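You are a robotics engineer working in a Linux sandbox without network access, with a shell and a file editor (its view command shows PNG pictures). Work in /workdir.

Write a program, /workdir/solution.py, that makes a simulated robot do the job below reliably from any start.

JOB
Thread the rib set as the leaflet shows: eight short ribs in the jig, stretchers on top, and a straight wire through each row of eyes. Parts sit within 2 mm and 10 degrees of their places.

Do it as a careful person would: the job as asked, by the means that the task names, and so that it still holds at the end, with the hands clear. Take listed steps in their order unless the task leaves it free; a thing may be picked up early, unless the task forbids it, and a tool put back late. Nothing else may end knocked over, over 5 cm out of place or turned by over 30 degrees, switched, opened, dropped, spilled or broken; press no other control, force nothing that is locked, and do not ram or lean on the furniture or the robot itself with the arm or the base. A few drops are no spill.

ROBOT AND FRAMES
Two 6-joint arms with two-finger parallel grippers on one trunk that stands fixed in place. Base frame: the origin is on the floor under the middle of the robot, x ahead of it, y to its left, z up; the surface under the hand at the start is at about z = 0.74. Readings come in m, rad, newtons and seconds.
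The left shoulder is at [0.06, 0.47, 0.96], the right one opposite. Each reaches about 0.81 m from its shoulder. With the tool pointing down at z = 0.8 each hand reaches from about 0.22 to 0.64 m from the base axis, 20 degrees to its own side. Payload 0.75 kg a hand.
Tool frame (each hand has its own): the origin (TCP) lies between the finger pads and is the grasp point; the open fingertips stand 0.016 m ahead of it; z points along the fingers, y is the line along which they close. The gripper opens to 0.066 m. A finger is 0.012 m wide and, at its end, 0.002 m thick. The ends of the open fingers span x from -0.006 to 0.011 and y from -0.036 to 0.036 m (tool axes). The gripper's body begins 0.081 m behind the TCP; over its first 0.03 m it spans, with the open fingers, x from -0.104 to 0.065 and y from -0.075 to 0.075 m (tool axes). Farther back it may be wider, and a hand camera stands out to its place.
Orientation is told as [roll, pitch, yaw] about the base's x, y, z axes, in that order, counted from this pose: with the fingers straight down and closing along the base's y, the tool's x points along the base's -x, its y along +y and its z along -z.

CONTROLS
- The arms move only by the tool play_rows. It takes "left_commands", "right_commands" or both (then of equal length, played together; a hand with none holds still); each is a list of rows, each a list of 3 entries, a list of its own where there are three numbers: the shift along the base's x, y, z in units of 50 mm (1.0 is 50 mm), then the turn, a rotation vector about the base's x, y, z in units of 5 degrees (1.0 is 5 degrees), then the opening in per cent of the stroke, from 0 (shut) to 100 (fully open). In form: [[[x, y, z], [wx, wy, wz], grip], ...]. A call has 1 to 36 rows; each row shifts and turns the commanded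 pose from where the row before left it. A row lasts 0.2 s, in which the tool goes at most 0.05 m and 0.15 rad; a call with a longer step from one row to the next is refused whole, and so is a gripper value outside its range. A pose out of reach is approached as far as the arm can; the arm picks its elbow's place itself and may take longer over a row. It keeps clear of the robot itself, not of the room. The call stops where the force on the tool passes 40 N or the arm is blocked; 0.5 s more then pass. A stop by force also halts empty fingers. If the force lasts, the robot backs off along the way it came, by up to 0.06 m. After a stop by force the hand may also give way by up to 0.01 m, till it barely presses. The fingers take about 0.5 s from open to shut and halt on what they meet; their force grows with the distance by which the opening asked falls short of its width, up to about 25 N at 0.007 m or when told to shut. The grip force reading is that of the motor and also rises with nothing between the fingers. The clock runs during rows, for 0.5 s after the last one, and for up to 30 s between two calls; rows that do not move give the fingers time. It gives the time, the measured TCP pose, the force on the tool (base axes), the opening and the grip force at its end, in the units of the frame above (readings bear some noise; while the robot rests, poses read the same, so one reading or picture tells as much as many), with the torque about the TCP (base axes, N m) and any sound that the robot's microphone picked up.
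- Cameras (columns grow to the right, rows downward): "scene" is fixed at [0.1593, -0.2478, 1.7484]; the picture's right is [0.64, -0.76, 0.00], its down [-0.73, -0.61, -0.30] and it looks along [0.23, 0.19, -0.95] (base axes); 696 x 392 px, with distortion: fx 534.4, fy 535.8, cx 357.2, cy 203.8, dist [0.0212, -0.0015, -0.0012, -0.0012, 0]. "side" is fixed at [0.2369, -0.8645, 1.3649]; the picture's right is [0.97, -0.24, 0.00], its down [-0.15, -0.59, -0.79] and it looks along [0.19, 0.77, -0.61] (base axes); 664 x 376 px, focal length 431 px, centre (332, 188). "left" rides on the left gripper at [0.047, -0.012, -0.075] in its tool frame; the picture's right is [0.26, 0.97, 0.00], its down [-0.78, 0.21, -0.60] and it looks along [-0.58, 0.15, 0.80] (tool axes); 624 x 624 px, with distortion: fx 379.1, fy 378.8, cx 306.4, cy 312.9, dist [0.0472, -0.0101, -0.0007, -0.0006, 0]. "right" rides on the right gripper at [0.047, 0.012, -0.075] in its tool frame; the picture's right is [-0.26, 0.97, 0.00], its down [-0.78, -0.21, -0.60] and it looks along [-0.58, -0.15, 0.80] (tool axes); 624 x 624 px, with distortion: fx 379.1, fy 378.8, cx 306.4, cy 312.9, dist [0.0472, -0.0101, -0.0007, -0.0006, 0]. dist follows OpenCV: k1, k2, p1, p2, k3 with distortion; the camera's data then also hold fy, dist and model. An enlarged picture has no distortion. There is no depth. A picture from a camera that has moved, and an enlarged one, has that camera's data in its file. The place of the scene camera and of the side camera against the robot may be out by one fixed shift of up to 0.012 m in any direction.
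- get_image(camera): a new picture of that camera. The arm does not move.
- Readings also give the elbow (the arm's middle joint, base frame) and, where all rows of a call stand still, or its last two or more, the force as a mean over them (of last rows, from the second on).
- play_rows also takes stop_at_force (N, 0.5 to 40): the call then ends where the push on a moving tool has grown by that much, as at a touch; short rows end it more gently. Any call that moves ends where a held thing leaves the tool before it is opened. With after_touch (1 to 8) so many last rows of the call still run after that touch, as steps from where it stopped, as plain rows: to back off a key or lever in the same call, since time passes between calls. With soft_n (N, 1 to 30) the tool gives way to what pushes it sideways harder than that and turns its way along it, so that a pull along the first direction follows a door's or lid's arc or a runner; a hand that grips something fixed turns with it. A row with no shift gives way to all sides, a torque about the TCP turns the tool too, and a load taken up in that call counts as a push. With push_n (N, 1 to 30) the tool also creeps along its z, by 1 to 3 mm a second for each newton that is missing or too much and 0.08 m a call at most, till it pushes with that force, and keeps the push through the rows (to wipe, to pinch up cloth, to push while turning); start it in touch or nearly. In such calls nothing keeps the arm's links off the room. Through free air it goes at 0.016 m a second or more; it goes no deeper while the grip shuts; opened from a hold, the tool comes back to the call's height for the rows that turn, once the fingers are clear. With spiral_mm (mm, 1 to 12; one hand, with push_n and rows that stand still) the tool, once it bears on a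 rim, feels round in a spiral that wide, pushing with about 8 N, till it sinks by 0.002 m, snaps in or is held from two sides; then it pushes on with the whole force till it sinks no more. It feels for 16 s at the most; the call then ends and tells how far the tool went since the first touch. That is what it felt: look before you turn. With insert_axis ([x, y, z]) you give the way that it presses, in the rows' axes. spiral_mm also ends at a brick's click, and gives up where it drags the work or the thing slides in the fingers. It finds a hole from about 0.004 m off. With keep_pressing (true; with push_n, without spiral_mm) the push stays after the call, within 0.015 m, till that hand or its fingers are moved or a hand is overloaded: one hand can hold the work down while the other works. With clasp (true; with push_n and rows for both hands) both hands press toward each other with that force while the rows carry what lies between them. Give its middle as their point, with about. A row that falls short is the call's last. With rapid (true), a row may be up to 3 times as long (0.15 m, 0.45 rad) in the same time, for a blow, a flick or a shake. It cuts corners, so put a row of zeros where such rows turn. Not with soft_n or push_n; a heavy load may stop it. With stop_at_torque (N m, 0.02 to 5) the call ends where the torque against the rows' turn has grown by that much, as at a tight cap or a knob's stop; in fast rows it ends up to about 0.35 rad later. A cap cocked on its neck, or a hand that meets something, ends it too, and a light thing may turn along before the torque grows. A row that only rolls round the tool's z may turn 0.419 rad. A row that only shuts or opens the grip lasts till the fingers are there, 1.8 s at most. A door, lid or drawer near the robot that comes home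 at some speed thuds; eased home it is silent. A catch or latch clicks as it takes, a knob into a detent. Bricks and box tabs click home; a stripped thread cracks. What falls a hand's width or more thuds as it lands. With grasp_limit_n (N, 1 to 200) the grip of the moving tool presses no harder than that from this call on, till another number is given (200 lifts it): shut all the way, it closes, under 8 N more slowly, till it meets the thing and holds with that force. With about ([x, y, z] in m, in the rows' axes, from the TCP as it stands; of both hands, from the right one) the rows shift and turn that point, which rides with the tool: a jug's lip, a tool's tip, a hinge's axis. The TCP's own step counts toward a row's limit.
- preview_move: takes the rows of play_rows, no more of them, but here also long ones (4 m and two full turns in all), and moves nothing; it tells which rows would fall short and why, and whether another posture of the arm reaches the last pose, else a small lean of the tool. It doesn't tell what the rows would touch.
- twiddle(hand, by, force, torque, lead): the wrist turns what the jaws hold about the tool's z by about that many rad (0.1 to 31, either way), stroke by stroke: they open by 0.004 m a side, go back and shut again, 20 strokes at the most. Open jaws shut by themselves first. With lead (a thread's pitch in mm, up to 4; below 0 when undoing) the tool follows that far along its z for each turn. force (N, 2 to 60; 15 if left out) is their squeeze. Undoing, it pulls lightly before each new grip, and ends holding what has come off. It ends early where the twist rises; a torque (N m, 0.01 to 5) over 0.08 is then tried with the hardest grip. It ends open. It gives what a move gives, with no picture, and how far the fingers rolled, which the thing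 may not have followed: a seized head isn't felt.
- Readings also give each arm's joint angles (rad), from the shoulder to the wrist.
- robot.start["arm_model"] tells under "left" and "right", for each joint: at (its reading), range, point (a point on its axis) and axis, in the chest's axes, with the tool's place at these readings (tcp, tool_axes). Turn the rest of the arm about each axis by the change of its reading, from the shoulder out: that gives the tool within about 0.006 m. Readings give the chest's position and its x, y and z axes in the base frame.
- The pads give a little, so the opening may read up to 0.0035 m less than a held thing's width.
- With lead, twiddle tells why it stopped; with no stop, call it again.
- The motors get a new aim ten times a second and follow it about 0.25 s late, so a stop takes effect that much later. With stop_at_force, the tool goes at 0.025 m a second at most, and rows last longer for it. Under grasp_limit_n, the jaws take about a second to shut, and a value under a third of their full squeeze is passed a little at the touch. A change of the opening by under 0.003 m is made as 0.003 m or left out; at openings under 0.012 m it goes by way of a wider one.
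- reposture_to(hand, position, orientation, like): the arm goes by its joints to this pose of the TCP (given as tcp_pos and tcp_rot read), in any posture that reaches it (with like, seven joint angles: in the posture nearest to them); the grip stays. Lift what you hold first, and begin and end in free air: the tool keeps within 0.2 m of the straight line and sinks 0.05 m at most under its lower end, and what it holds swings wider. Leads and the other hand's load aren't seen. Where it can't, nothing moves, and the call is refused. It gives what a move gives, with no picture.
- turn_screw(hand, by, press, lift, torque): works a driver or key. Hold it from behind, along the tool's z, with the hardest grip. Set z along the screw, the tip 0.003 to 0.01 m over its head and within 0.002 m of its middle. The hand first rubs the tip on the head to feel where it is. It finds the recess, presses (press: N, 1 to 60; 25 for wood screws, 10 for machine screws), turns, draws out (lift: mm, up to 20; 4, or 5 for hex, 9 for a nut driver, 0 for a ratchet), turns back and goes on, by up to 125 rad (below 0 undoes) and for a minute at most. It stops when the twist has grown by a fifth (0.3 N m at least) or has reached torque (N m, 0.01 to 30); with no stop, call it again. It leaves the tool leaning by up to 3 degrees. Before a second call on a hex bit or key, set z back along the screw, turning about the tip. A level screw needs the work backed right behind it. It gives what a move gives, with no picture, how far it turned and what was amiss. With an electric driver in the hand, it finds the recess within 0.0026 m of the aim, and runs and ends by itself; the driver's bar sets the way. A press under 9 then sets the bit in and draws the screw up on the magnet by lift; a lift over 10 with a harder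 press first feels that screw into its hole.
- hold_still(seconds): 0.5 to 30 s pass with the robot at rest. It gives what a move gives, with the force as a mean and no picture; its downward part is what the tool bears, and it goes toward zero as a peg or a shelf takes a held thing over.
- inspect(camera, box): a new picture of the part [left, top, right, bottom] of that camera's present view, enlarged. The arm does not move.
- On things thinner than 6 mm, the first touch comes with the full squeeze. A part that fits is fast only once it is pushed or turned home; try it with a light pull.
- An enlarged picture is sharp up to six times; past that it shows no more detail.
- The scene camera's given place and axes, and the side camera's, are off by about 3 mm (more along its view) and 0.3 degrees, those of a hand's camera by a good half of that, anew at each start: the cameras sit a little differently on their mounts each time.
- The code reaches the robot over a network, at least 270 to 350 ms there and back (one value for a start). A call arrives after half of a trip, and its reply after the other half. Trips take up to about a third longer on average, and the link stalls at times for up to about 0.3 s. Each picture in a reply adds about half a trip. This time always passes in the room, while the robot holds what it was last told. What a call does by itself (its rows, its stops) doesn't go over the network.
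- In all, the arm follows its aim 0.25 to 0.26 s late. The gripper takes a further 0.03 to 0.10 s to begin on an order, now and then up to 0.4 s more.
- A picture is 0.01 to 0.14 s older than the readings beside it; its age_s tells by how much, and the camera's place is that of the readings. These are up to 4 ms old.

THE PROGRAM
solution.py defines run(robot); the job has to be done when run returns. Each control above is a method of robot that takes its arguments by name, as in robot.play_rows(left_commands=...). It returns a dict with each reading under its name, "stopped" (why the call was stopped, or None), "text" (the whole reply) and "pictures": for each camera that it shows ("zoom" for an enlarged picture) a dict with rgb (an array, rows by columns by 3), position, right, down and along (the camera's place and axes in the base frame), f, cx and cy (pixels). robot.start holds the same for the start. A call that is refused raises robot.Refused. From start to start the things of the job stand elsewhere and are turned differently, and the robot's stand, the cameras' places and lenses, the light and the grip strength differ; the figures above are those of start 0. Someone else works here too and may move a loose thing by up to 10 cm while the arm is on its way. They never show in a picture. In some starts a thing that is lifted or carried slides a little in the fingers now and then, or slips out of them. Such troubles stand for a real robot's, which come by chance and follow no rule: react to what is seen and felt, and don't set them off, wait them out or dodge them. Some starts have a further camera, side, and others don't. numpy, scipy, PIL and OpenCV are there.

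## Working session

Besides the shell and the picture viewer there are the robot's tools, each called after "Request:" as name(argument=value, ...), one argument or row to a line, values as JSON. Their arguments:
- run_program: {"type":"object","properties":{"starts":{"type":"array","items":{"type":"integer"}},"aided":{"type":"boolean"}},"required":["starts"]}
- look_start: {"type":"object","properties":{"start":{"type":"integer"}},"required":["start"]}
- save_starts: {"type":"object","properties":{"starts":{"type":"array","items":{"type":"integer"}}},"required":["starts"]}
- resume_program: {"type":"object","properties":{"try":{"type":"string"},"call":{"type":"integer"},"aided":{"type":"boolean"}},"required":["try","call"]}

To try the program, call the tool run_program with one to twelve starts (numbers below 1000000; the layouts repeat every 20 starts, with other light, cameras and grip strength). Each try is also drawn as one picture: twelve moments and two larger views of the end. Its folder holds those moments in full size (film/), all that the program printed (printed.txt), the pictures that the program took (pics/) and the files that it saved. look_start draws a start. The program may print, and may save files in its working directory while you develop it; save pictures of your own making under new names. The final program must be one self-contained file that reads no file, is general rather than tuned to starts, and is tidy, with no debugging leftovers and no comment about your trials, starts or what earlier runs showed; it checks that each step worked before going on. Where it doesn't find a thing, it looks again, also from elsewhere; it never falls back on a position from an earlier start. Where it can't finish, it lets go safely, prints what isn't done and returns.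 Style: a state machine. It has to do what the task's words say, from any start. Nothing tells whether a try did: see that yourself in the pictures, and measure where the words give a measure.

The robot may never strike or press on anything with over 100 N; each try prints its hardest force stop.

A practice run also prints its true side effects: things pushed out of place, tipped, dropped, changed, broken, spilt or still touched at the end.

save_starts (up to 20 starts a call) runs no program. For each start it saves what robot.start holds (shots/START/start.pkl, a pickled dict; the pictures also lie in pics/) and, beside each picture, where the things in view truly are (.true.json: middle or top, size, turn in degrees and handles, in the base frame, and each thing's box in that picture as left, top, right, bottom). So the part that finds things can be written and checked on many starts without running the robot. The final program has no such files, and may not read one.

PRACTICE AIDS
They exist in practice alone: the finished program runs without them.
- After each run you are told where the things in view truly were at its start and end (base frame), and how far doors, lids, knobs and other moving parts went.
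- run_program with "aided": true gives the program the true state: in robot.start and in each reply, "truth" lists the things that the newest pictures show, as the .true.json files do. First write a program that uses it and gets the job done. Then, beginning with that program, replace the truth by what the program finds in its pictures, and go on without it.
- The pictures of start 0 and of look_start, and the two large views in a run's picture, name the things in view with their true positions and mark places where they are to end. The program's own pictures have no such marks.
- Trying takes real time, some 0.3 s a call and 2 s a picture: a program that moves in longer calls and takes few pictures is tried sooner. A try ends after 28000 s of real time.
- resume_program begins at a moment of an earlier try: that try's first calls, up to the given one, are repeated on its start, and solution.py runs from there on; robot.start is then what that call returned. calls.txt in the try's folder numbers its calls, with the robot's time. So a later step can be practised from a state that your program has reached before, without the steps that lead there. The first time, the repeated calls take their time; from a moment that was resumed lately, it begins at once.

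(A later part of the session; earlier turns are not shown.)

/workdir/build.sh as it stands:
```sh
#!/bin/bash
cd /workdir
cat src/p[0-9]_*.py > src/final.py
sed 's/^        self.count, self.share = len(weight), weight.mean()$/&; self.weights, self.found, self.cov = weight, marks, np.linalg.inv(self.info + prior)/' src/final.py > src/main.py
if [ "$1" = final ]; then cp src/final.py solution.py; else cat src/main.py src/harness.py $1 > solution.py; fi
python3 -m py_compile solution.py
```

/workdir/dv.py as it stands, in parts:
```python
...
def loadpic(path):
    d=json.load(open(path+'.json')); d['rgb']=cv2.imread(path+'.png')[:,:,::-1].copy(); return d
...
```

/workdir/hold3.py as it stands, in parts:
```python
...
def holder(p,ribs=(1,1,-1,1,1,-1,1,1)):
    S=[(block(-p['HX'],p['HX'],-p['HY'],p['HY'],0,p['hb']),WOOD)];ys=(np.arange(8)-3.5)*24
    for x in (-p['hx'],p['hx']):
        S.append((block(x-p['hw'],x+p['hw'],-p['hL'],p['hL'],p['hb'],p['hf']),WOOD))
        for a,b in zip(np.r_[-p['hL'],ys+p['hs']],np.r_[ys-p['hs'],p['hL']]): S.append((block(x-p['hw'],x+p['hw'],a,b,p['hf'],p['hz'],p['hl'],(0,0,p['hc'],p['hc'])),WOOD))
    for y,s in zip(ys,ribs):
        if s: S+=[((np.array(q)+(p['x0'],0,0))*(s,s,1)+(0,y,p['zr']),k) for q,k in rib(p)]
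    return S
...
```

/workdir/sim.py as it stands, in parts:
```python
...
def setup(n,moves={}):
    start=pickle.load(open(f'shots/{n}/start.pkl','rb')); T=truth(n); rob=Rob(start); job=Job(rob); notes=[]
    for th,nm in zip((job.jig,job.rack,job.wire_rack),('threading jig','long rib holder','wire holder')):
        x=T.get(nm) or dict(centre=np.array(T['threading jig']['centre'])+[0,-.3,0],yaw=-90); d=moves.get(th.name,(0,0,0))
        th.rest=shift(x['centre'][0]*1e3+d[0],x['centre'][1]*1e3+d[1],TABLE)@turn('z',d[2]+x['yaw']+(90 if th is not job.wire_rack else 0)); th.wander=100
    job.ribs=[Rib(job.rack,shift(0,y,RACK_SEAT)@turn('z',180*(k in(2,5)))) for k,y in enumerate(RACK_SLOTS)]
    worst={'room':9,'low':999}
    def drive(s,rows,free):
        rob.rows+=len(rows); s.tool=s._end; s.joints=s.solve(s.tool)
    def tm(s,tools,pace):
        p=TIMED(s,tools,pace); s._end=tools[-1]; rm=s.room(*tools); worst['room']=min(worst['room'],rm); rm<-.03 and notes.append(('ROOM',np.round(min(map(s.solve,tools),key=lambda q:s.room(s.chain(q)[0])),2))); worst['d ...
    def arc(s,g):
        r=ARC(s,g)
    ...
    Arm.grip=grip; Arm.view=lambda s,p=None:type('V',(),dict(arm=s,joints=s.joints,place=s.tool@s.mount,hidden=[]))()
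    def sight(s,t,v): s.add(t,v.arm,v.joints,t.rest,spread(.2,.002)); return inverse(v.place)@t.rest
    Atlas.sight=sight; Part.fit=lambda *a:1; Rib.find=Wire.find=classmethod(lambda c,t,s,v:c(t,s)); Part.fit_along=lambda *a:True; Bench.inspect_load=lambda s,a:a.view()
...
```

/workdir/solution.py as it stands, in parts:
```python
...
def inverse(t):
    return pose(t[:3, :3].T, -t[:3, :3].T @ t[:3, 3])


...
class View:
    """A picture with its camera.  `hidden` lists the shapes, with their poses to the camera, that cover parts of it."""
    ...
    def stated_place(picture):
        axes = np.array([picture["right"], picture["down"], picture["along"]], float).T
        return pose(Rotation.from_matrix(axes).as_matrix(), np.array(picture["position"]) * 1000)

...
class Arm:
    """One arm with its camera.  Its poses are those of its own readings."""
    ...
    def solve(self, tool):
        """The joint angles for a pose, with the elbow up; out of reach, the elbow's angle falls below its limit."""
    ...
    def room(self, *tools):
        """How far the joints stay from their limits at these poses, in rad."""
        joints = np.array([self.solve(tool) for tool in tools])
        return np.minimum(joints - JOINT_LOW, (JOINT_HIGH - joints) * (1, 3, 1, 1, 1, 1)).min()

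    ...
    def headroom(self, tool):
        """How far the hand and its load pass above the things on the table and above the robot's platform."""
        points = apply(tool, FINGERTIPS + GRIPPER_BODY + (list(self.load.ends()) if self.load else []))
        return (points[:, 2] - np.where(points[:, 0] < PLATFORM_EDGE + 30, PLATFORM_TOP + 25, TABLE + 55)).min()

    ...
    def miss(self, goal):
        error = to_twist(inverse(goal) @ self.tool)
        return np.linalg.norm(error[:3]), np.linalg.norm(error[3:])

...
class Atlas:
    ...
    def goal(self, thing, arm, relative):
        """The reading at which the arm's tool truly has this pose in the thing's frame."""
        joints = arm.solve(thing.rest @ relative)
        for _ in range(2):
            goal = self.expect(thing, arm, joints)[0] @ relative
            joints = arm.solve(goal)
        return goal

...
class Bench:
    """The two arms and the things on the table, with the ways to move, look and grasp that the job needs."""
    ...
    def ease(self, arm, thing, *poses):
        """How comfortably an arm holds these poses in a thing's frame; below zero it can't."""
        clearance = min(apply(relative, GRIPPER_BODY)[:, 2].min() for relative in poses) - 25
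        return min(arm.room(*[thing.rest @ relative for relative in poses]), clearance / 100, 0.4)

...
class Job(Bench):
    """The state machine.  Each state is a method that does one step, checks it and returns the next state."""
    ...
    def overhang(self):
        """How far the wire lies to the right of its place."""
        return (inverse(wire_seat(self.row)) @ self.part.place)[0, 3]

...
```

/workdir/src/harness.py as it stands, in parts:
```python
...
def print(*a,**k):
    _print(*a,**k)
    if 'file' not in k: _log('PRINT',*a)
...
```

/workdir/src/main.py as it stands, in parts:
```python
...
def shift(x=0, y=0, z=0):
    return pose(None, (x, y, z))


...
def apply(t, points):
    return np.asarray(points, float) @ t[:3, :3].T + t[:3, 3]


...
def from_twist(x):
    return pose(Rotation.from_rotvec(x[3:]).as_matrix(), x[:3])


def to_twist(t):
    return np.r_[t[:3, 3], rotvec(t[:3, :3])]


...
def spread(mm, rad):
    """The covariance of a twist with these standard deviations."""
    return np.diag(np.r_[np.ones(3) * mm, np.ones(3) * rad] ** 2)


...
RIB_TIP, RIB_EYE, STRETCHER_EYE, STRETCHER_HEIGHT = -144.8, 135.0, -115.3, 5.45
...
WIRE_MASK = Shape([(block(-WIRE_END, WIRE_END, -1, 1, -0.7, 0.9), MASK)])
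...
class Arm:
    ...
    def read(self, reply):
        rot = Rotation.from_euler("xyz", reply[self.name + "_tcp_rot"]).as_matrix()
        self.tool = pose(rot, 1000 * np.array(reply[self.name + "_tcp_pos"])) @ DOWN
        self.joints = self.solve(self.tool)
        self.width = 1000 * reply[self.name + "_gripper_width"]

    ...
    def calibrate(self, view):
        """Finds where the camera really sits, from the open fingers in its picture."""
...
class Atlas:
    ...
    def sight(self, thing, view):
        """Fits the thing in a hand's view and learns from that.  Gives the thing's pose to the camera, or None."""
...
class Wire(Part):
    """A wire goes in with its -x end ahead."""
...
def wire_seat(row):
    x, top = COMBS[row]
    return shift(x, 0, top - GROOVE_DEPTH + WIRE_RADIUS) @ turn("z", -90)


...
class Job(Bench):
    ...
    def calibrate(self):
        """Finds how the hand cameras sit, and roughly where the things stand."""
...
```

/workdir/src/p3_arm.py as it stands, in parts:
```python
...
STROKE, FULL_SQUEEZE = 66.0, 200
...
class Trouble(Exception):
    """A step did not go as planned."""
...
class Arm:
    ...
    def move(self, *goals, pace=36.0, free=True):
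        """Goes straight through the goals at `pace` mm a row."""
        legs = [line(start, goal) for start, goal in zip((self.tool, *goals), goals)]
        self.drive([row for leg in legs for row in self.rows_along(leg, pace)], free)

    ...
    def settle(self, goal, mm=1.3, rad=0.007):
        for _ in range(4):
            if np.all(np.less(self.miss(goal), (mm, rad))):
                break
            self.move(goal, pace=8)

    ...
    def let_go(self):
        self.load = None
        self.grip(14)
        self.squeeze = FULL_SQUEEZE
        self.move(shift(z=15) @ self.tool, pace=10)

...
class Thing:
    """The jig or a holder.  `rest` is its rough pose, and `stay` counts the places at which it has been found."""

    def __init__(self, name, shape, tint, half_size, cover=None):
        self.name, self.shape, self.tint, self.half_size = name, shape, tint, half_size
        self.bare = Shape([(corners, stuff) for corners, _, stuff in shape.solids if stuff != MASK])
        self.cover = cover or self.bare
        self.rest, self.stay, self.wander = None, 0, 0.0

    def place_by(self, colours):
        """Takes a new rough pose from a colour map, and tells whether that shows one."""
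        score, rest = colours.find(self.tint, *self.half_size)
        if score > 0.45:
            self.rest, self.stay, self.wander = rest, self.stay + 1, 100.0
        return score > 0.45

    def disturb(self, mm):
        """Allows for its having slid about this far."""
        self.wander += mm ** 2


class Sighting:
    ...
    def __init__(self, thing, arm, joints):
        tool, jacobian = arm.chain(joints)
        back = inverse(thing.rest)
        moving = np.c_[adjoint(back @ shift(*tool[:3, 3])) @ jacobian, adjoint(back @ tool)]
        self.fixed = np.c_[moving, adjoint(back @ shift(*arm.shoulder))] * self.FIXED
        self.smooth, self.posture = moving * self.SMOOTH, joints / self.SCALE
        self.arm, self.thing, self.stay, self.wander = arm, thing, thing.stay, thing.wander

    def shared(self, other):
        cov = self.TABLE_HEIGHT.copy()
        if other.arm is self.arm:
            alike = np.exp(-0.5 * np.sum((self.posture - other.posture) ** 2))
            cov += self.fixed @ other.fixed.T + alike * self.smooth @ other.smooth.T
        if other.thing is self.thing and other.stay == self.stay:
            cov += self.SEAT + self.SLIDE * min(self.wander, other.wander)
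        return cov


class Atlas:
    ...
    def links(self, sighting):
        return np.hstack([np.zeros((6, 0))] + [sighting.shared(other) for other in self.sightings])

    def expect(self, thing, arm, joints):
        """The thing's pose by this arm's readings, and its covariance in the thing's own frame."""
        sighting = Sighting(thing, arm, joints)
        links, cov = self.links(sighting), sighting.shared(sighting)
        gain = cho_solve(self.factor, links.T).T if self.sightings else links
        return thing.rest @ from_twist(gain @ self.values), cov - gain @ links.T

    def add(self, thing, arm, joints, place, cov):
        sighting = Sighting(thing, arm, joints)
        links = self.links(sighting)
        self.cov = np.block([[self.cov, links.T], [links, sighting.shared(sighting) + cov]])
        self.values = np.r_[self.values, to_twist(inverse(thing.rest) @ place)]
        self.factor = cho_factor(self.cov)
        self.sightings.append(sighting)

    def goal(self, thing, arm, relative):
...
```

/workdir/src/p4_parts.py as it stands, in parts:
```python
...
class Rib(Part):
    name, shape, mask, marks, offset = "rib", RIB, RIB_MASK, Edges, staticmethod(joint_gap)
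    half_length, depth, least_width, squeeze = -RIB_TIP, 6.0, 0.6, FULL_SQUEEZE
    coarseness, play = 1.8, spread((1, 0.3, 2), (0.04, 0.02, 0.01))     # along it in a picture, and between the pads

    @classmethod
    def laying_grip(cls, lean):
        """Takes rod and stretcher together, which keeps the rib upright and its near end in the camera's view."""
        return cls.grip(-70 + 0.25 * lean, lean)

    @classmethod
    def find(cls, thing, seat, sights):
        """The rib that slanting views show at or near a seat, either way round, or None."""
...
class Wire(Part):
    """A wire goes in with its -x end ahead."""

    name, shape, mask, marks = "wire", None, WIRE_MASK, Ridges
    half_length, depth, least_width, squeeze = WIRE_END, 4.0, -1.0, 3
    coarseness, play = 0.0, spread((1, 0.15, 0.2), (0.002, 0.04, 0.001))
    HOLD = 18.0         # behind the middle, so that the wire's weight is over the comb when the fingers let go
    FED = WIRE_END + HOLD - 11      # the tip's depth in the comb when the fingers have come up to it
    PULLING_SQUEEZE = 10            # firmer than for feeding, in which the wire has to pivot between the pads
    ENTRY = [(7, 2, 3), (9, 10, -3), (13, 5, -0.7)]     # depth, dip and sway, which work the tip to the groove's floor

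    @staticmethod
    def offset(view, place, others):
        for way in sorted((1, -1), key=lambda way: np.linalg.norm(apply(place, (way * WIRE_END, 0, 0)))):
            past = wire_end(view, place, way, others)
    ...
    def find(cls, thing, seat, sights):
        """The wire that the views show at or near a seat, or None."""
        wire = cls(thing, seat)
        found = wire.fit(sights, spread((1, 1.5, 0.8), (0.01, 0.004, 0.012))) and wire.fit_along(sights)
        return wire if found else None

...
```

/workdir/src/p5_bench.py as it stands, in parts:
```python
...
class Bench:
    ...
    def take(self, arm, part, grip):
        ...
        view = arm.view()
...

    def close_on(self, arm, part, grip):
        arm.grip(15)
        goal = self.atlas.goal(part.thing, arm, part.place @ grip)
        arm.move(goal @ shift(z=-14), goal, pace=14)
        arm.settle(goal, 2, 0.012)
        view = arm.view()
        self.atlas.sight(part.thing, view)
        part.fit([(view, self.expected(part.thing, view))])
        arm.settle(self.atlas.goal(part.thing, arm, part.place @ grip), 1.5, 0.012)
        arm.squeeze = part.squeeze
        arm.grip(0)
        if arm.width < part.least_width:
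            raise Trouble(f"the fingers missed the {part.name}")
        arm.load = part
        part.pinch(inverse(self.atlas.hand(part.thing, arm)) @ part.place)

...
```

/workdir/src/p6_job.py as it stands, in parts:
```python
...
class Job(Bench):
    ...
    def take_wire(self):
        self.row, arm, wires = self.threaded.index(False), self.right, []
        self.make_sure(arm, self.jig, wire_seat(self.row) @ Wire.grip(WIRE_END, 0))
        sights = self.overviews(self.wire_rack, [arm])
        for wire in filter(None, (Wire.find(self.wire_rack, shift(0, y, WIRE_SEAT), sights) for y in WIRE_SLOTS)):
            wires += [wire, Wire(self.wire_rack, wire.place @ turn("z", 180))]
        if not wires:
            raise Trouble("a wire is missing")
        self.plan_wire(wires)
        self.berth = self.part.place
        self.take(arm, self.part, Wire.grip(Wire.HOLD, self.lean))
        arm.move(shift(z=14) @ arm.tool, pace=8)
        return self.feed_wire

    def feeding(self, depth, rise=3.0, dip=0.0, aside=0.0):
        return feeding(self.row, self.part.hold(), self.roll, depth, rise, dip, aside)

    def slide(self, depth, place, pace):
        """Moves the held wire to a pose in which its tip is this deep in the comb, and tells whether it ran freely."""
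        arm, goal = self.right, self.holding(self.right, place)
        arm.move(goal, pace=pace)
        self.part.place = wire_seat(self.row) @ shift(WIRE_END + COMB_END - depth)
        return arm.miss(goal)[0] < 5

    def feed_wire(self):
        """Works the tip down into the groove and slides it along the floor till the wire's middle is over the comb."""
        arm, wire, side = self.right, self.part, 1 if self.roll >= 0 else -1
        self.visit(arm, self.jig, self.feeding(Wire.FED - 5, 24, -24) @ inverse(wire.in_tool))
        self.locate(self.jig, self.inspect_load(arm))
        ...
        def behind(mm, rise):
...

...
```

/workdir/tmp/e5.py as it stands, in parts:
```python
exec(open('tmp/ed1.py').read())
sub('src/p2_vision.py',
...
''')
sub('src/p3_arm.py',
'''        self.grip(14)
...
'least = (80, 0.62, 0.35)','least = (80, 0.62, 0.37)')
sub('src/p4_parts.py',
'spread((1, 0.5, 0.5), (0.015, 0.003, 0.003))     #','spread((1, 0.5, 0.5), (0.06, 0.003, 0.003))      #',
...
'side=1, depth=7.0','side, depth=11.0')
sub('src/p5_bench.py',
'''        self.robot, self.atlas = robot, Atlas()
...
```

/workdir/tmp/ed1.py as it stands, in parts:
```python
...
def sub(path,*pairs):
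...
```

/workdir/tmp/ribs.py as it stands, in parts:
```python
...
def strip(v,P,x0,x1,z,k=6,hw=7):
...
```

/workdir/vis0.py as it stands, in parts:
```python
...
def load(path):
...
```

```bash
cd /workdir && sed -n 1,400p runs/018_start77154/calls.txt | sed -n 215,365p | awk '{printf "%s:%s:%s ", $1,$2,substr($4,1,4)}'; echo; cat src/p1_shapes.py
```

```text
215:551.0:play 216:553.4:play 217:553.7:get_ 218:555.0:play 219:556.7:play 220:563.7:play 221:564.1:get_ 222:570.6:play 223:576.8:play 224:577.1:get_ 225:583.7:play 226:588.8:play 227:589.1:get_ 228:590.8:play 229:593.6:play 230:594.0:get_ 231:595.5:play 232:597.4:play 233:601.9:play 234:602.2:get_ 235:604.0:play 236:606.7:play 237:607.0:get_ 238:608.5:play 239:610.2:play 240:617.5:play 241:617.8:get_ 242:624.3:play 243:630.5:play 244:630.9:get_ 245:632.6:play 246:633.0:get_ 247:639.5:play 248:645.9:play 249:646.3:get_ 250:650.9:play 251:651.2:get_ 252:659.0:play 253:659.3:get_ 254:662.3:play 255:662.6:get_ 256:664.3:play 257:667.1:play 258:667.4:get_ 259:669.2:play 260:671.1:play 261:674.9:play 262:675.2:get_ 263:678.7:play 264:679.0:get_ 265:681.0:play 266:682.9:play 267:684.5:play 268:687.0:play 269:689.6:play 270:692.3:play 271:694.9:play 272:697.6:play 273:698.8:play 274:700.4:play 275:708.2:play 276:708.5:get_ 277:711.6:play 278:711.9:get_ 279:718.5:play 280:721.2:play 281:723.6:play 282:725.9:play 283:728.1:play 284:730.2:play 285:732.4:play 286:733.5:play 287:735.5:play 288:742.8:play 289:743.1:get_ 290:749.7:play 291:756.0:play 292:756.3:get_ 293:760.5:play 294:760.8:get_ 295:763.8:play 296:764.1:get_ 297:771.6:play 298:775.3:play 299:775.6:get_ 300:779.6:play 301:779.9:get_ 302:785.4:play 303:788.1:play 304:789.9:play 305:797.0:play 306:797.4:get_ 307:798.7:play 308:800.7:play 309:801.8:play 310:803.8:play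 311:808.2:play 312:811.3:play 313:811.6:get_ 314:818.3:play 315:824.6:play 316:824.9:get_ 317:832.0:play 318:837.0:play 319:837.3:get_ 320:838.7:play 321:840.7:play 322:848.1:play 323:848.4:get_ 324:855.1:play 325:861.6:play 326:861.9:get_ 327:868.9:play 328:874.9:play 329:875.3:get_ 330:876.6:play 331:878.7:play 332:884.8:play 333:891.3:play 334:891.6:get_ 335:898.6:play 336:905.0:play 337:905.3:get_ 338:909.1:play 339:909.4:get_ 340:912.2:play 341:912.5:get_ 342:919.9:play 343:923.6:play 344:923.9:get_ 345:926.9:play 346:927.2:get_ 347:932.8:play 348:935.4:play 349:937.1:play 350:942.3:play 351:942.6:get_ 352:943.9:play 353:946.0:play 354:947.2:play 355:949.2:play 356:954.2:play 357:961.2:play 358:961.5:get_ 359:969.4:play 360:975.6:play 361:976.0:get_ 362:980.1:play 363:980.4:get_ 364:981.9:play 365:984.0:play 
"""Threads the rib set: eight ribs into the jig, then a wire through each row of eyes.

Lengths are in mm and poses are 4 x 4 matrices.  The hand cameras fit edge models of the jig, the holders and the
parts; from these fits the program learns how far each arm's readings lie from the truth, and from its own moves how
far each arm trails its command.  The class Job at the end is the state machine.
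"""
import contextlib
import functools
import itertools

import cv2
import numpy as np
from scipy.linalg import block_diag, cho_factor, cho_solve, eigh
from scipy.ndimage import gaussian_filter1d, maximum_filter1d
from scipy.optimize import linear_sum_assignment
from scipy.spatial import ConvexHull
from scipy.spatial.transform import Rotation


# ---------------------------------------------------------------------------------------------------------- poses

def pose(rot=None, at=(0, 0, 0)):
    out = np.eye(4)
    if rot is not None:
        out[:3, :3] = rot
    out[:3, 3] = at
    return out


def shift(x=0, y=0, z=0):
    return pose(None, (x, y, z))


def spin(axis, rad):
    """The rotation about the axis 0, 1 or 2."""
    out, a, b = np.eye(3), (axis + 1) % 3, (axis + 2) % 3
    out[a, a] = out[b, b] = np.cos(rad)
    out[b, a], out[a, b] = np.sin(rad), -np.sin(rad)
    return out


def turn(axis, degrees):
    return pose(spin("xyz".index(axis), np.radians(degrees)))


def inverse(t):
    return pose(t[:3, :3].T, -t[:3, :3].T @ t[:3, 3])


def apply(t, points):
    return np.asarray(points, float) @ t[:3, :3].T + t[:3, 3]


def rotvec(rot):
    return Rotation.from_matrix(rot).as_rotvec()


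def from_twist(x):
    return pose(Rotation.from_rotvec(x[3:]).as_matrix(), x[:3])


def to_twist(t):
    return np.r_[t[:3, 3], rotvec(t[:3, :3])]


def adjoint(t):
    """Carries a small twist from a pose's own frame to the frame that it is given in."""
    out = block_diag(t[:3, :3], t[:3, :3])
    out[:3, 3:] = np.cross(t[:3, 3], t[:3, :3].T).T
    return out


def spread(mm, rad):
    """The covariance of a twist with these standard deviations."""
    return np.diag(np.r_[np.ones(3) * mm, np.ones(3) * rad] ** 2)


def carry(t, cov):
    return adjoint(t) @ cov @ adjoint(t).T


# --------------------------------------------------------------------------------------------------------- shapes
# The jig and the holders have their origin on the table under their middle, and x along the parts that they hold.
# A rib has its origin on the rod's axis at the joint, x toward the top eye and z toward the stretcher.

TABLE = 740.5
JIG_SLOTS = (3.5 - np.arange(8)) * 22.0         # from the left to the right
RACK_SLOTS = (3.5 - np.arange(8)) * 24.0
WIRE_SLOTS = (18.0, -18.0)
JIG_SEAT, RACK_SEAT, WIRE_SEAT = 21.45, 20.7, 17.9
COMBS = ((135.0, 26.46), (-115.0, 32.0))        # x and top of the comb for the top eyes and for the stretcher eyes
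COMB_END, GROOVE_DEPTH = 96.0, 5.75
RIB_TIP, RIB_EYE, STRETCHER_EYE, STRETCHER_HEIGHT = -144.8, 135.0, -115.3, 5.45
WIRE_END, WIRE_RADIUS = 110.0, 0.6
PAD_MIDDLE, FINGER_END = 3.5, 16.7              # along the tool's x and z
FINGER_THICKNESS, FINGER_SLOPE = 1.74, 24.1     # at its end, and of its outer face in degrees

NOTHING, PLATE, COMB, FINGER, WOOD, ROD, MASK = range(7)     # stuffs; a mask covers edges but has none


class Shape:
    """A set of convex solids, each given by its corners and its stuff."""

    def __init__(self, solids):
        self.solids, self.base, edges = [], solids[0][1], []
        for corners, stuff in solids:
            corners = np.asarray(corners, float)
            planes = ConvexHull(corners).equations
            planes = planes[np.unique(np.round(planes, 4) + 0.0, axis=0, return_index=True)[1]]
            touching = np.abs(corners @ planes[:, :3].T + planes[:, 3]) < 1e-4
            for a, b in itertools.combinations(range(len(planes)), 2):
                both = corners[touching[:, a] & touching[:, b]]
                if len(both) > 1 and stuff != MASK:
                    along = both @ np.cross(planes[a, :3], planes[b, :3])
                    edges.append((both[along.argmin()], both[along.argmax()]))
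            self.solids.append((corners, planes, stuff))
        self.edges = np.array(edges)


def block(x0, x1, y0, y1, z0, z1, lead=0, cut=(0, 0, 0, 0)):
    """The corners of a box whose four sides are cut back by `cut` over the top `lead` of its height."""
    layers = [(z0, (0, 0, 0, 0)), (z1, cut)] + [(z1 - lead, (0, 0, 0, 0))] * (lead > 0)
    return [(x, y, z) for z, (a, b, c, d) in layers for x in (x0 + a, x1 - b) for y in (y0 + c, y1 - d)]


def rod(x0, x1, z, radius):
    angles = (np.arange(8) + 0.5) * np.pi / 4
    return [(x, 1.03 * radius * np.cos(a), z + 1.03 * radius * np.sin(a)) for x in (x0, x1) for a in angles]


def eye(x, z):
    return [(x + 3.22 * np.cos(a), y, z + 3.22 * np.sin(a)) for y in (-1.17, 1.17) for a in np.arange(12) * np.pi / 6]


def teeth(slots, half_slot, half_length):
    """The stretches of a rail that its slots leave standing."""
    slots = np.sort(slots)
    return list(zip(np.r_[-half_length, slots + half_slot], np.r_[slots - half_slot, half_length]))


def rib_mask(y, z, way=1):
    """Covers a rib in a slot, so that its holder is fitted alike with and without it."""
    parts = block(RIB_TIP, 138.3, -1.9, 1.9, -2, 3.3), block(-119, 6, -1.9, 1.9, 2, 8.8)
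    return [(np.array(part) * (way, 1, 1) + (0, y, z), MASK) for part in parts]


def jig_shape():
    solids = [(block(-159.8, 159.8, -104.9, 104.9, 0, 5.4), PLATE),
              (block(-154, -145.25, -COMB_END, COMB_END, 5.4, 26.46, 4, (0, 3, 0, 0)), COMB)]
    for x, top in COMBS:
        solids.append((block(x - 11, x + 11, -COMB_END, COMB_END, 5.4, 17.5), COMB))
        for a, b in teeth(JIG_SLOTS, 1.79, COMB_END):
            solids += [(block(x - 11, x - 0.87, a, b, 17.5, top, 4, (0, 2.2, 2.47, 2.47)), COMB),
                       (block(x + 0.87, x + 11, a, b, 17.5, top, 4, (2.2, 0, 2.47, 2.47)), COMB),
                       (block(x - 0.87, x + 0.87, a, b, 17.5, top - GROOVE_DEPTH), COMB)]
        solids += [(block(x - 11, x - 5, y - 1.79, y + 1.79, 17.5, 19.9), COMB) for y in JIG_SLOTS]
    solids += [(block(138.47, 146, y - 1.79, y + 1.79, 17.5, 26.46, 4, (3, 0, 0, 0)), COMB) for y in JIG_SLOTS]
    return Shape(solids + [part for y in JIG_SLOTS for part in rib_mask(y, JIG_SEAT)])


def rack_shape():
    solids = [(block(-150, 150, -102.5, 102.5, 0, 7.8), WOOD)]
    for x in (-90, 90):
        solids.append((block(x - 5, x + 5, -94, 94, 7.8, 19.2), WOOD))
        solids += [(block(x - 5, x + 5, a, b, 19.2, 28.1, 1.2, (0, 0, 0.85, 0.85)), WOOD)
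                   for a, b in teeth(RACK_SLOTS, 1.8, 94)]
    return Shape(solids + [part for y in RACK_SLOTS for way in (1, -1) for part in rib_mask(y, RACK_SEAT, way)])


def wire_rack_shape():
    solids = [(block(-115, 115, -37.5, 37.5, 0, 7.6), WOOD)]
    for x in (-70, 70):
        solids.append((block(x - 4, x + 4, -28, 28, 7.6, 17.2), WOOD))
        solids += [(block(x - 4, x + 4, a, b, 17.2, 19.7, 1.3, (0, 0, 1.1, 1.1)), WOOD)
                   for a, b in teeth(WIRE_SLOTS, 1, 28)]
    return Shape(solids + [(block(-WIRE_END, WIRE_END, y - 1, y + 1, 17.2, 18.8), MASK) for y in WIRE_SLOTS])


def finger_solids(width, stuff, margin=0.0):
    outline = [(x, y, FINGER_END + margin) for x in (-1.42 - margin, 8.52 + margin)
               for y in (-margin, FINGER_THICKNESS + margin)]
    outline += [(x, y, -28.3) for x in (-17.4 - margin, 17.25 + margin) for y in (4.6 - margin, 21.9 + margin)]
    return [([(x, side * (width / 2 + y), z) for x, y, z in outline], stuff) for side in (-1, 1)]


def knuckle_solids(width):
    outline = ((17, -26), (23.5, -38), (26.5, -48), (26.5, -70), (-28, -70), (-17, -26))
    return [([(x, side * (width / 2 + y), z) for x, z in outline for y in ((16 - z) * 0.085, 34)], MASK)
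            for side in (-1, 1)]


@functools.lru_cache(None)
def hand_mask(width):
    return Shape(finger_solids(width, MASK, 0.7) + knuckle_solids(width))


RIB = Shape([(rod(-141, 132.1, 0, 1.5), ROD), (rod(-112.4, -5.85, STRETCHER_HEIGHT, 1.27), ROD),
             (eye(RIB_EYE, 0), MASK), (eye(STRETCHER_EYE, STRETCHER_HEIGHT), MASK),
             (rod(RIB_TIP, -141, 0, 1.45), MASK), (block(-5.85, 5.63, -1.64, 1.64, -1.85, 7.63), MASK)])
RIB_MASK = Shape(rib_mask(0, 0))
WIRE_MASK = Shape([(block(-WIRE_END, WIRE_END, -1, 1, -0.7, 0.9), MASK)])
COMB_MASK = Shape([(block(x - 11, x + 11, -COMB_END, COMB_END, 5.4, top), MASK) for x, top in COMBS])
```

```bash
cd /workdir && python3 - <<'E'
import glob,os,cv2,numpy as np
d='runs/018_start77154'
calls=[l.split() for l in open(d+'/calls.txt') if l.strip() and l.split()[0].isdigit()]
gi=[int(c[0]) for c in calls if c[3]=='get_image']
files=sorted(glob.glob(d+'/pics/*.png'),key=lambda f:int(os.path.basename(f).split('_')[0]))
files=[f for f in files if not os.path.basename(f).startswith('000_')]
m=dict(zip(gi,files))
print([(k,os.path.basename(v)) for k,v in m.items() if 270<k<330])
ims=[]
for k in (289,292,294,296,299,301):
    im=cv2.imread(m[k]); im=np.clip(255*(im/255.)**.8,0,255).astype(np.uint8); cv2.putText(im,str(k)+os.path.basename(m[k]),(8,26),0,.8,(0,255,255),2); ims.append(im)
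cv2.imwrite('tmp/m.png',np.vstack([np.hstack(ims[:3]),np.hstack(ims[3:])]))
E
```

```text
[(276, '322_right.png'), (278, '324_right.png'), (289, '336_right.png'), (292, '339_left.png'), (294, '342_left.png'), (296, '344_left.png'), (299, '347_right.png'), (301, '349_right.png'), (306, '354_left.png'), (313, '362_left.png'), (316, '365_right.png'), (319, '368_left.png'), (323, '373_left.png'), (326, '376_right.png'), (329, '379_left.png')]
```

View /workdir/tmp/m.png

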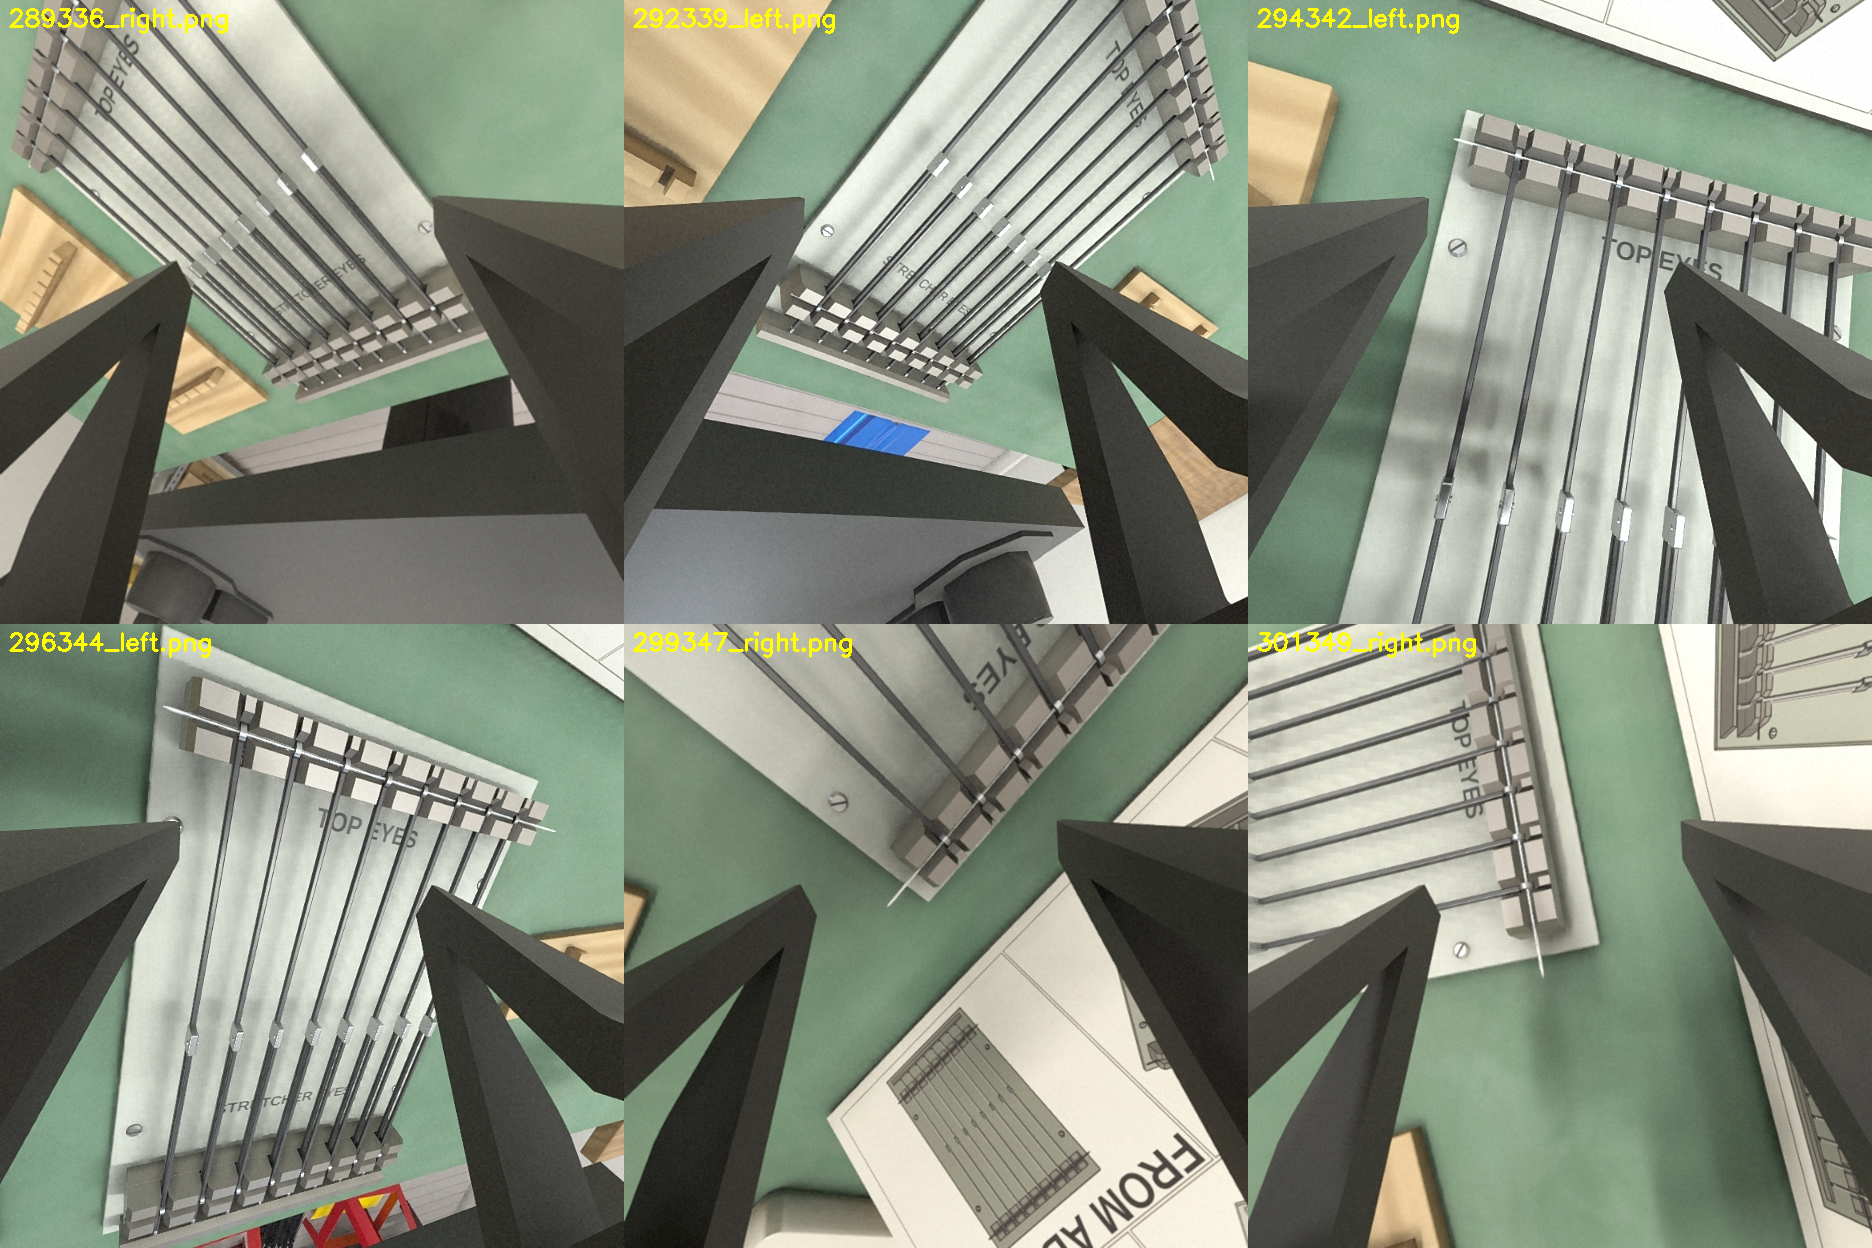

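Request:
save_starts(
  starts=[77154],
)

```text
shots/77154: start.pkl, pics/000_scene.true.json, pics/000_right.true.json, pics/000_left.true.json, pics/000_side.true.json
```

```bash
cd /workdir && cat runs/018_start77154/pics/342_left.json | head -c 900; echo; cat dv.py | head -30; sed -n 1,60p src/p2_vision.py
```

```text
{"position": [0.4609, -0.0378, 0.9158], "right": [0.222, -0.9563, 0.19], "down": [-0.961, -0.2476, -0.1231], "along": [0.1648, -0.1552, -0.974], "f": 379.1, "cx": 306.4, "cy": 312.9, "fy": 378.8, "dist": [0.0472, -0.0101, -0.0007, -0.0006, 0], "model": "radial", "age_s": 0.04}
import sys;sys.path.insert(0,'/workdir/src')
import main
from main import *
import pickle,json,time,glob,os
np.set_printoptions(precision=2,suppress=True,linewidth=190)
def loadpic(path):
    d=json.load(open(path+'.json')); d['rgb']=cv2.imread(path+'.png')[:,:,::-1].copy(); return d
def overlay(view,fits,k=1):
    im=cv2.resize(view.rgb,None,fx=k,fy=k,interpolation=cv2.INTER_CUBIC);im=np.clip(255*(im/255.)**.7,0,255).astype(np.uint8)
    for f in fits:
        if not f.count: continue
        n=0
        for part,frame in f.found:
            w=f.weights[n:n+len(part)];n+=len(part)
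            if part.view is not view: continue
            for (u,v),ww in zip(view.project(apply(frame@f.pose,part.points)),w): cv2.circle(im,(int((u+.5)*k*16-8),int((v+.5)*k*16-8)),18,(0,255,0) if ww>.3 else (255,0,0),-1,cv2.LINE_AA,4)
    return im
def save(name,ims,cols=2):
    h=max(i.shape[0] for i in ims);w=max(i.shape[1] for i in ims);rows=-(-len(ims)//cols)
    m=np.zeros((rows*h,cols*w,3),np.uint8)
    for k,i in enumerate(ims): m[k//cols*h:k//cols*h+i.shape[0],k%cols*w:k%cols*w+i.shape[1]]=i
    cv2.imwrite(name,m[:,:,::-1])
FITS=[]
_init=Fit.__init__
def init(self,*a,**k): _init(self,*a,**k);FITS.append(self)
Fit.__init__=init
import functools as _ft
@_ft.lru_cache(None)
def runcalls(run):
    d=f'/workdir/runs/{run}'; start,calls=pickle.load(open(d+'/calls.pkl','rb'))


# --------------------------------------------------------------------------------------------------------- vision

class View:
    """A picture with its camera.  `hidden` lists the shapes, with their poses to the camera, that cover parts of it."""

    def __init__(self, picture, place=None, hidden=()):
        self.rgb = np.asarray(picture["rgb"])
        self.height, self.width = self.rgb.shape[:2]
        self.f = np.array([picture["f"], picture.get("fy") or picture["f"]], float)
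        self.centre = np.array([picture["cx"], picture["cy"]], float)
        self.dist = np.zeros(5) if picture.get("dist") is None else np.array(picture["dist"], float)
        self.place = self.stated_place(picture) if place is None else place
        self.hidden = list(hidden)
        self.tone = np.log(cv2.GaussianBlur(self.rgb.astype(np.float32), (0, 0), 0.7) + 60)
        self.arm = self.joints = None

    @staticmethod
    def stated_place(picture):
        axes = np.array([picture["right"], picture["down"], picture["along"]], float).T
        return pose(Rotation.from_matrix(axes).as_matrix(), np.array(picture["position"]) * 1000)

    def project(self, points):
        x, y = np.moveaxis(points[..., :2] / np.maximum(points[..., 2:], 1e-3), -1, 0)
        r = np.minimum(x * x + y * y, 2.5)
        k1, k2, p1, p2, k3 = self.dist
        x, y, gain = np.clip(x, -5, 5), np.clip(y, -5, 5), 1 + r * (k1 + r * (k2 + r * k3))
        bent = [x * gain + 2 * p1 * x * y + p2 * (r + 2 * x * x), y * gain + p1 * (r + 2 * y * y) + 2 * p2 * x * y]
        return np.stack(bent, -1) * self.f + self.centre

    def inside(self, pixels, margin=3):
        return ((pixels > margin) & (pixels < (self.width - 1 - margin, self.height - 1 - margin))).all(-1)

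    def shows(self, points, others=()):
        """Which of the points, given to the camera, are in the picture and not covered."""
        points = np.reshape(points, (-1, 3))
        depth = cast(self.hidden + list(others), points / np.maximum(points[:, 2:], 1e-3))[0]
        return (points[:, 2] > 15) & self.inside(self.project(points)) & (depth > points[:, 2] - 0.3)

    def motion(self, points, normals):
        """How far each point moves along its normal in the picture for a twist in the camera's frame."""
        pull = np.c_[normals, -(normals * points[:, :2]).sum(1) / points[:, 2]] * (self.f[0] / points[:, 2:])
        return np.c_[pull, np.cross(points, pull)]

    def across(self, pixels, normals, reach):
        """The tones along each normal, from -reach to reach pixels."""
        offsets, along = np.arange(-reach, reach + 1), normals[:, ::-1] * (1, -1)
        return sum(sample(self.tone, (pixels + k * along)[:, None] + offsets[:, None] * normals[:, None])
                   for k in (-2, 0, 2)) / 3


def sample(image, pixels):
    pixels = pixels.astype(np.float32)
    return cv2.remap(image, pixels[..., 0], pixels[..., 1], cv2.INTER_LINEAR, borderMode=cv2.BORDER_REPLICATE)


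def cast(scene, rays):
    """The depth, normal and stuff of the first solid that each ray (x, y, 1) meets."""
    depth, normal, stuff = np.full(len(rays), np.inf), np.zeros((len(rays), 3)), np.zeros(len(rays), int)
```

```bash
cd /workdir && cat > tmp/rp.py <<'E'
"""Replays the pictures of a try of the final build: moves teleport, each picture sets the arm's reading."""
import sys; sys.path.insert(0,'/workdir')
from dv import *
import traceback, importlib.util
run,n=sys.argv[1],sys.argv[2]
spec=importlib.util.spec_from_file_location('m',f'runs/{run}_start{n}/solution.py'); M=importlib.util.module_from_spec(spec); spec.loader.exec_module(M)
start=pickle.load(open(f'shots/{n}/start.pkl','rb'))
files=sorted(glob.glob(f'runs/{run}_start{n}/pics/*.png'),key=lambda f:int(os.path.basename(f).split('_')[0]))
files=[f[:-4] for f in files if not os.path.basename(f).startswith('000_')]
class End(BaseException): pass
class Rob:
    class Refused(Exception): pass
    def __init__(s): s.start=start
rob=Rob(); job=M.Job(rob); stated={a.name:M.inverse(a.tool)@M.View.stated_place(start['pictures'][a.name]) for a in job.arms}
T=M.Arm.timed
def tm(s,tools,pace):
    try: p=T(s,tools,pace)
    except M.Trouble:
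        q=np.array([s.solve(t) for t in tools]); print('NOWAY',s.name,'min elbow %.2f at %d of %d'%(q[:,2].min(),q[:,2].argmin(),len(q)),'jump %.2f'%np.abs(np.diff(q,axis=0)).max(),'end',q[-1],[f.name for f in traceback.extract_stack()[2:-1]]); raise
    s._end=tools[-1]; return p
def drive(s,rows,free): s.tool=s._end; s.joints=s.solve(s.tool)
def grip(s,o): s.opening=o; s.width=max(o,1.8 if o==0 and s.squeeze>100 else 0)
V=M.Arm.view
def view(s,p=None):
    if p is None:
        if not files: raise End()
        f=files.pop(0)
        if not f.endswith(s.name): print('DIVERGED',f); raise End()
        p=loadpic(f); t=M.View.stated_place(p)@M.inverse(stated[s.name]); d=s.miss(t)
        if d[0]>15: print('far',f[-12:],d)
        s.tool=t; s.joints=s.solve(t); view.last=f[-12:]
    return V(s,p)
M.Arm.timed=tm; M.Arm.drive=drive; M.Arm.grip=grip; M.Arm.view=view
W=M.Job.watch_wire
def ww(s,arm): W(s,arm); print('watch',arm.name,view.last,'overhang %.2f'%s.overhang(),'q',arm.joints)
M.Job.watch_wire=ww
VA=M.Bench.vantage
def va(s,arms,thing,spots,targets):
    arm,rel=VA(s,arms,thing,spots,targets)
    if s.inserted: print('   vantage',arm.name,'ease %.2f'%s.ease(arm,thing,rel),'room at goal %.2f'%arm.room(s.atlas.goal(thing,arm,rel)),'head %.0f'%arm.headroom(s.atlas.goal(thing,arm,rel)),'rest',thing.rest[:3,3])
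    return arm,rel
M.Bench.vantage=va
try: job.run()
except End: pass
E
timeout 570 python3 tmp/rp.py 018 77154 2>&1 | cut -c1-250 | tail -60
```

```text
far cs/113_right (np.float64(200.72894630509123), np.float64(2.588911011543641))
Setback: the rib does not show between the fingers.
DIVERGED runs/018_start77154/pics/120_left
```

```bash
cd /workdir && python3 - <<'E'
s=open('tmp/rp.py').read()
s=s.replace("try: job.run()\nexcept End: pass","""job.calibrate(); first=int(sys.argv[3]); num=lambda f:int(os.path.basename(f).split('_')[0])
while num(files[0])<first:
    a=job.left if files[0].endswith('left') else job.right
    f=files.pop(0); p=loadpic(f); t=M.View.stated_place(p)@M.inverse(stated[a.name]); a.tool=t; a.joints=a.solve(t)
    if t[2,3]>850 and np.abs(M.apply(M.inverse(job.jig.rest),M.apply(t,(0,0,100)))[:2]).max()<180:
        a.width=66; job.atlas.sight(job.jig,V(a,p))
job.left.tool=M.shift(290,470,960)@M.DOWN; job.left.joints=job.left.solve(job.left.tool)
job.filled=[True]*8; job.row=0; job.inserted=job.fed=True; job.pushes=0; job.roll=0; job.lean=-15
job.part=M.Wire(job.jig,M.wire_seat(0)@M.shift(M.WIRE_END+M.COMB_END-M.Wire.FED)); job.calibrate=job.check_wire
try: job.run()
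except End: pass""")
open('tmp/rp.py','w').write(s)
E
timeout 570 python3 tmp/rp.py 018 77154 322 2>&1 | cut -c1-250 | tail -60
```

```text
   vantage right ease 0.40 room at goal 0.78 head 17 rest [ 386.  -112.   740.5]
   vantage right ease 0.40 room at goal 0.46 head 19 rest [ 386.  -112.   740.5]
watch right cs/324_right overhang 89.60 q [ 0.46  0.87  0.96 -0.2   1.35 -1.61]
   vantage left ease 0.25 room at goal -0.34 head 20 rest [ 386.  -112.   740.5]
NOWAY left min elbow 0.24 at 24 of 25 jump 0.09 end [-0.8   1.24  0.24 -0.08  1.35 -1.34] ['push_wire', 'ww', 'watch_wire', 'look_from', 'travel']
Setback: the left arm has no way to its goal.
   vantage right ease 0.40 room at goal 0.56 head 82 rest [ 386.  -112.   740.5]
   vantage left ease 0.40 room at goal 0.73 head 75 rest [ 386.  -112.   740.5]
Setback: a rib seems to have left its slot.
   vantage right ease 0.40 room at goal 0.54 head 73 rest [ 386.  -112.   740.5]
DIVERGED runs/018_start77154/pics/342_left
```

```bash
cd /workdir && cat tmp/ed1.py && cp -r src tmp/src_v1 && python3 - <<'E'
exec(open('tmp/ed1.py').read())
sub('src/p3_arm.py',
'''    """The jig or a holder.  `rest` is its rough pose, and `stay` counts the places at which it has been found."""
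''','''    """The jig or a holder.  `rough` is its pose by a search of the table, and `rest` its pose by all sightings since.

    `stay` counts the places at which a search has found it.
    """
''',
'''        self.rest, self.stay, self.wander = None, 0, 0.0
''','''        self.rough, self.rest, self.stay, self.wander = None, None, 0, 0.0
''',
'''        score, rest = colours.find(self.tint, *self.half_size)
        if score > 0.45:
            self.rest, self.stay, self.wander = rest, self.stay + 1, 100.0
''','''        score, rough = colours.find(self.tint, *self.half_size)
        if score > 0.45:
            self.rough, self.rest, self.stay, self.wander = rough, rough, self.stay + 1, 100.0
''',
'''        back = inverse(thing.rest)
''','''        back = inverse(thing.rough)
''',
'''    def shared(self, other):
        cov = self.TABLE_HEIGHT.copy()
        if other.arm is self.arm:
            alike = np.exp(-0.5 * np.sum((self.posture - other.posture) ** 2))
            cov += self.fixed @ other.fixed.T + alike * self.smooth @ other.smooth.T
        if other.thing is self.thing and other.stay == self.stay:
            cov += self.SEAT + self.SLIDE * min(self.wander, other.wander)
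        return cov
''','''    def standing(self, other):
        """The covariance with another sighting that comes from where the things truly stand."""
        same = other.thing is self.thing and other.stay == self.stay
        return self.TABLE_HEIGHT + same * (self.SEAT + self.SLIDE * min(self.wander, other.wander))

    def shared(self, other):
        """The whole covariance with another sighting."""
        cov = self.standing(other)
        if other.arm is self.arm:
            alike = np.exp(-0.5 * np.sum((self.posture - other.posture) ** 2))
            cov += self.fixed @ other.fixed.T + alike * self.smooth @ other.smooth.T
        return cov
''',
'''        return thing.rest @ from_twist(gain @ self.values), cov - gain @ links.T
''','''        return thing.rough @ from_twist(gain @ self.values), cov - gain @ links.T
''',
'''        self.values = np.r_[self.values, to_twist(inverse(thing.rest) @ place)]
        self.factor = cho_factor(self.cov)
        self.sightings.append(sighting)
''','''        self.values = np.r_[self.values, to_twist(inverse(thing.rough) @ place)]
        self.factor = cho_factor(self.cov)
        self.sightings.append(sighting)
        standing = np.hstack([sighting.standing(other) for other in self.sightings])
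        thing.rest = thing.rough @ from_twist(standing @ cho_solve(self.factor, self.values))
''')
sub('src/p4_parts.py',
'''    half_length, depth, least_width, squeeze = -RIB_TIP, 6.0, 0.6, FULL_SQUEEZE
''','''    half_length, depth, least_width, squeeze, most_skew = -RIB_TIP, 6.0, 0.6, FULL_SQUEEZE, 0.012
''',
'''    coarseness, play = 0.0, spread((1, 0.15, 0.2), (0.002, 0.04, 0.001))
''','''    most_skew = 0.005   # pads that stand askew twist the wire in its holder, where it can wedge
    coarseness, play = 0.0, spread((1, 0.15, 0.2), (0.002, 0.04, 0.001))
''')
sub('src/p5_bench.py',
'''        arm.settle(self.atlas.goal(part.thing, arm, part.place @ grip), 1.5, 0.012)
''','''        arm.settle(self.atlas.goal(part.thing, arm, part.place @ grip), 1.5, part.most_skew)
''')
sub('src/p6_job.py',
'''        self.take(arm, self.part, Wire.grip(Wire.HOLD, self.lean))
        arm.move(shift(z=14) @ arm.tool, pace=8)
        return self.feed_wire
''','''        self.take(arm, self.part, Wire.grip(Wire.HOLD, self.lean))
        return self.lift_wire

    def lift_wire(self):
        """Lifts the wire out and a little aside, to see that its light holder stays behind."""
        arm, down = self.right, self.right.tool
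        lifted = shift(z=14) @ down
        arm.move(lifted, pace=8)
        for aside in (16, -16):
            arm.move(shift(aside, aside) @ lifted, pace=12)
            view = arm.view()
            view.hidden.append((WIRE_MASK, inverse(arm.mount) @ self.part.in_tool))
            if self.atlas.sight(self.wire_rack, view) is not None:
                return self.feed_wire
        arm.move(lifted, down, pace=8, free=False)
        arm.let_go()
        raise Trouble("the holder comes along with the wire")
''')
s=open('sim.py').read()
s=s.replace("th.rest=shift(","th.rest=th.rough=shift(").replace("s.add(t,v.arm,v.joints,t.rest,","s.add(t,v.arm,v.joints,t.rough,").replace("inverse(v.place)@t.rest","inverse(v.place)@t.rough")
open('sim.py','w').write(s)
E
./build.sh && grep -n "\.rest\b" src/p*.py | cut -c1-170; ls runs | grep -E "^01[56]"
```

```text
import re
def sub(path,*pairs):
    s=open(path).read()
    for a,b in zip(pairs[::2],pairs[1::2]):
        assert s.count(a)==1,(path,s.count(a),a)
        s=s.replace(a,b)
    open(path,'w').write(s)
src/p3_arm.py:269:        self.rough, self.rest, self.stay, self.wander = None, None, 0, 0.0
src/p3_arm.py:275:            self.rough, self.rest, self.stay, self.wander = rough, rough, self.stay + 1, 100.0
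src/p3_arm.py:339:        thing.rest = thing.rough @ from_twist(standing @ cho_solve(self.factor, self.values))
src/p3_arm.py:343:        joints = arm.solve(thing.rest @ relative)
src/p5_bench.py:39:        return min(arm.room(*[thing.rest @ relative for relative in poses]), clearance / 100, 0.4)
src/p5_bench.py:54:            if ease > 0.03 and (not arm.load or arm.headroom(thing.rest @ relative) > 0):
src/p5_bench.py:55:                way = np.abs(arm.solve(thing.rest @ relative) - arm.joints).max()
src/p5_bench.py:67:        if thing.rest is not None:
src/p5_bench.py:106:        if self.atlas.doubt(thing, arm, arm.solve(thing.rest @ relative)) > Atlas.SURE:
src/p6_job.py:152:        giver.travel(self.atlas.goal(self.jig, giver, inverse(self.jig.rest) @ meeting @ inverse(self.part.in_tool)))
015_start48
015_start49
015_start50
015_start51
015_start52
015_start53
015_start54
015_start55
015_start58
015_start62
015_start64
015_start66
016_start49
016_start54
016_start55
016_start58
016_start60
016_start61
016_start63
016_start65
016_start67
016_start68
016_start69
016_start70
```

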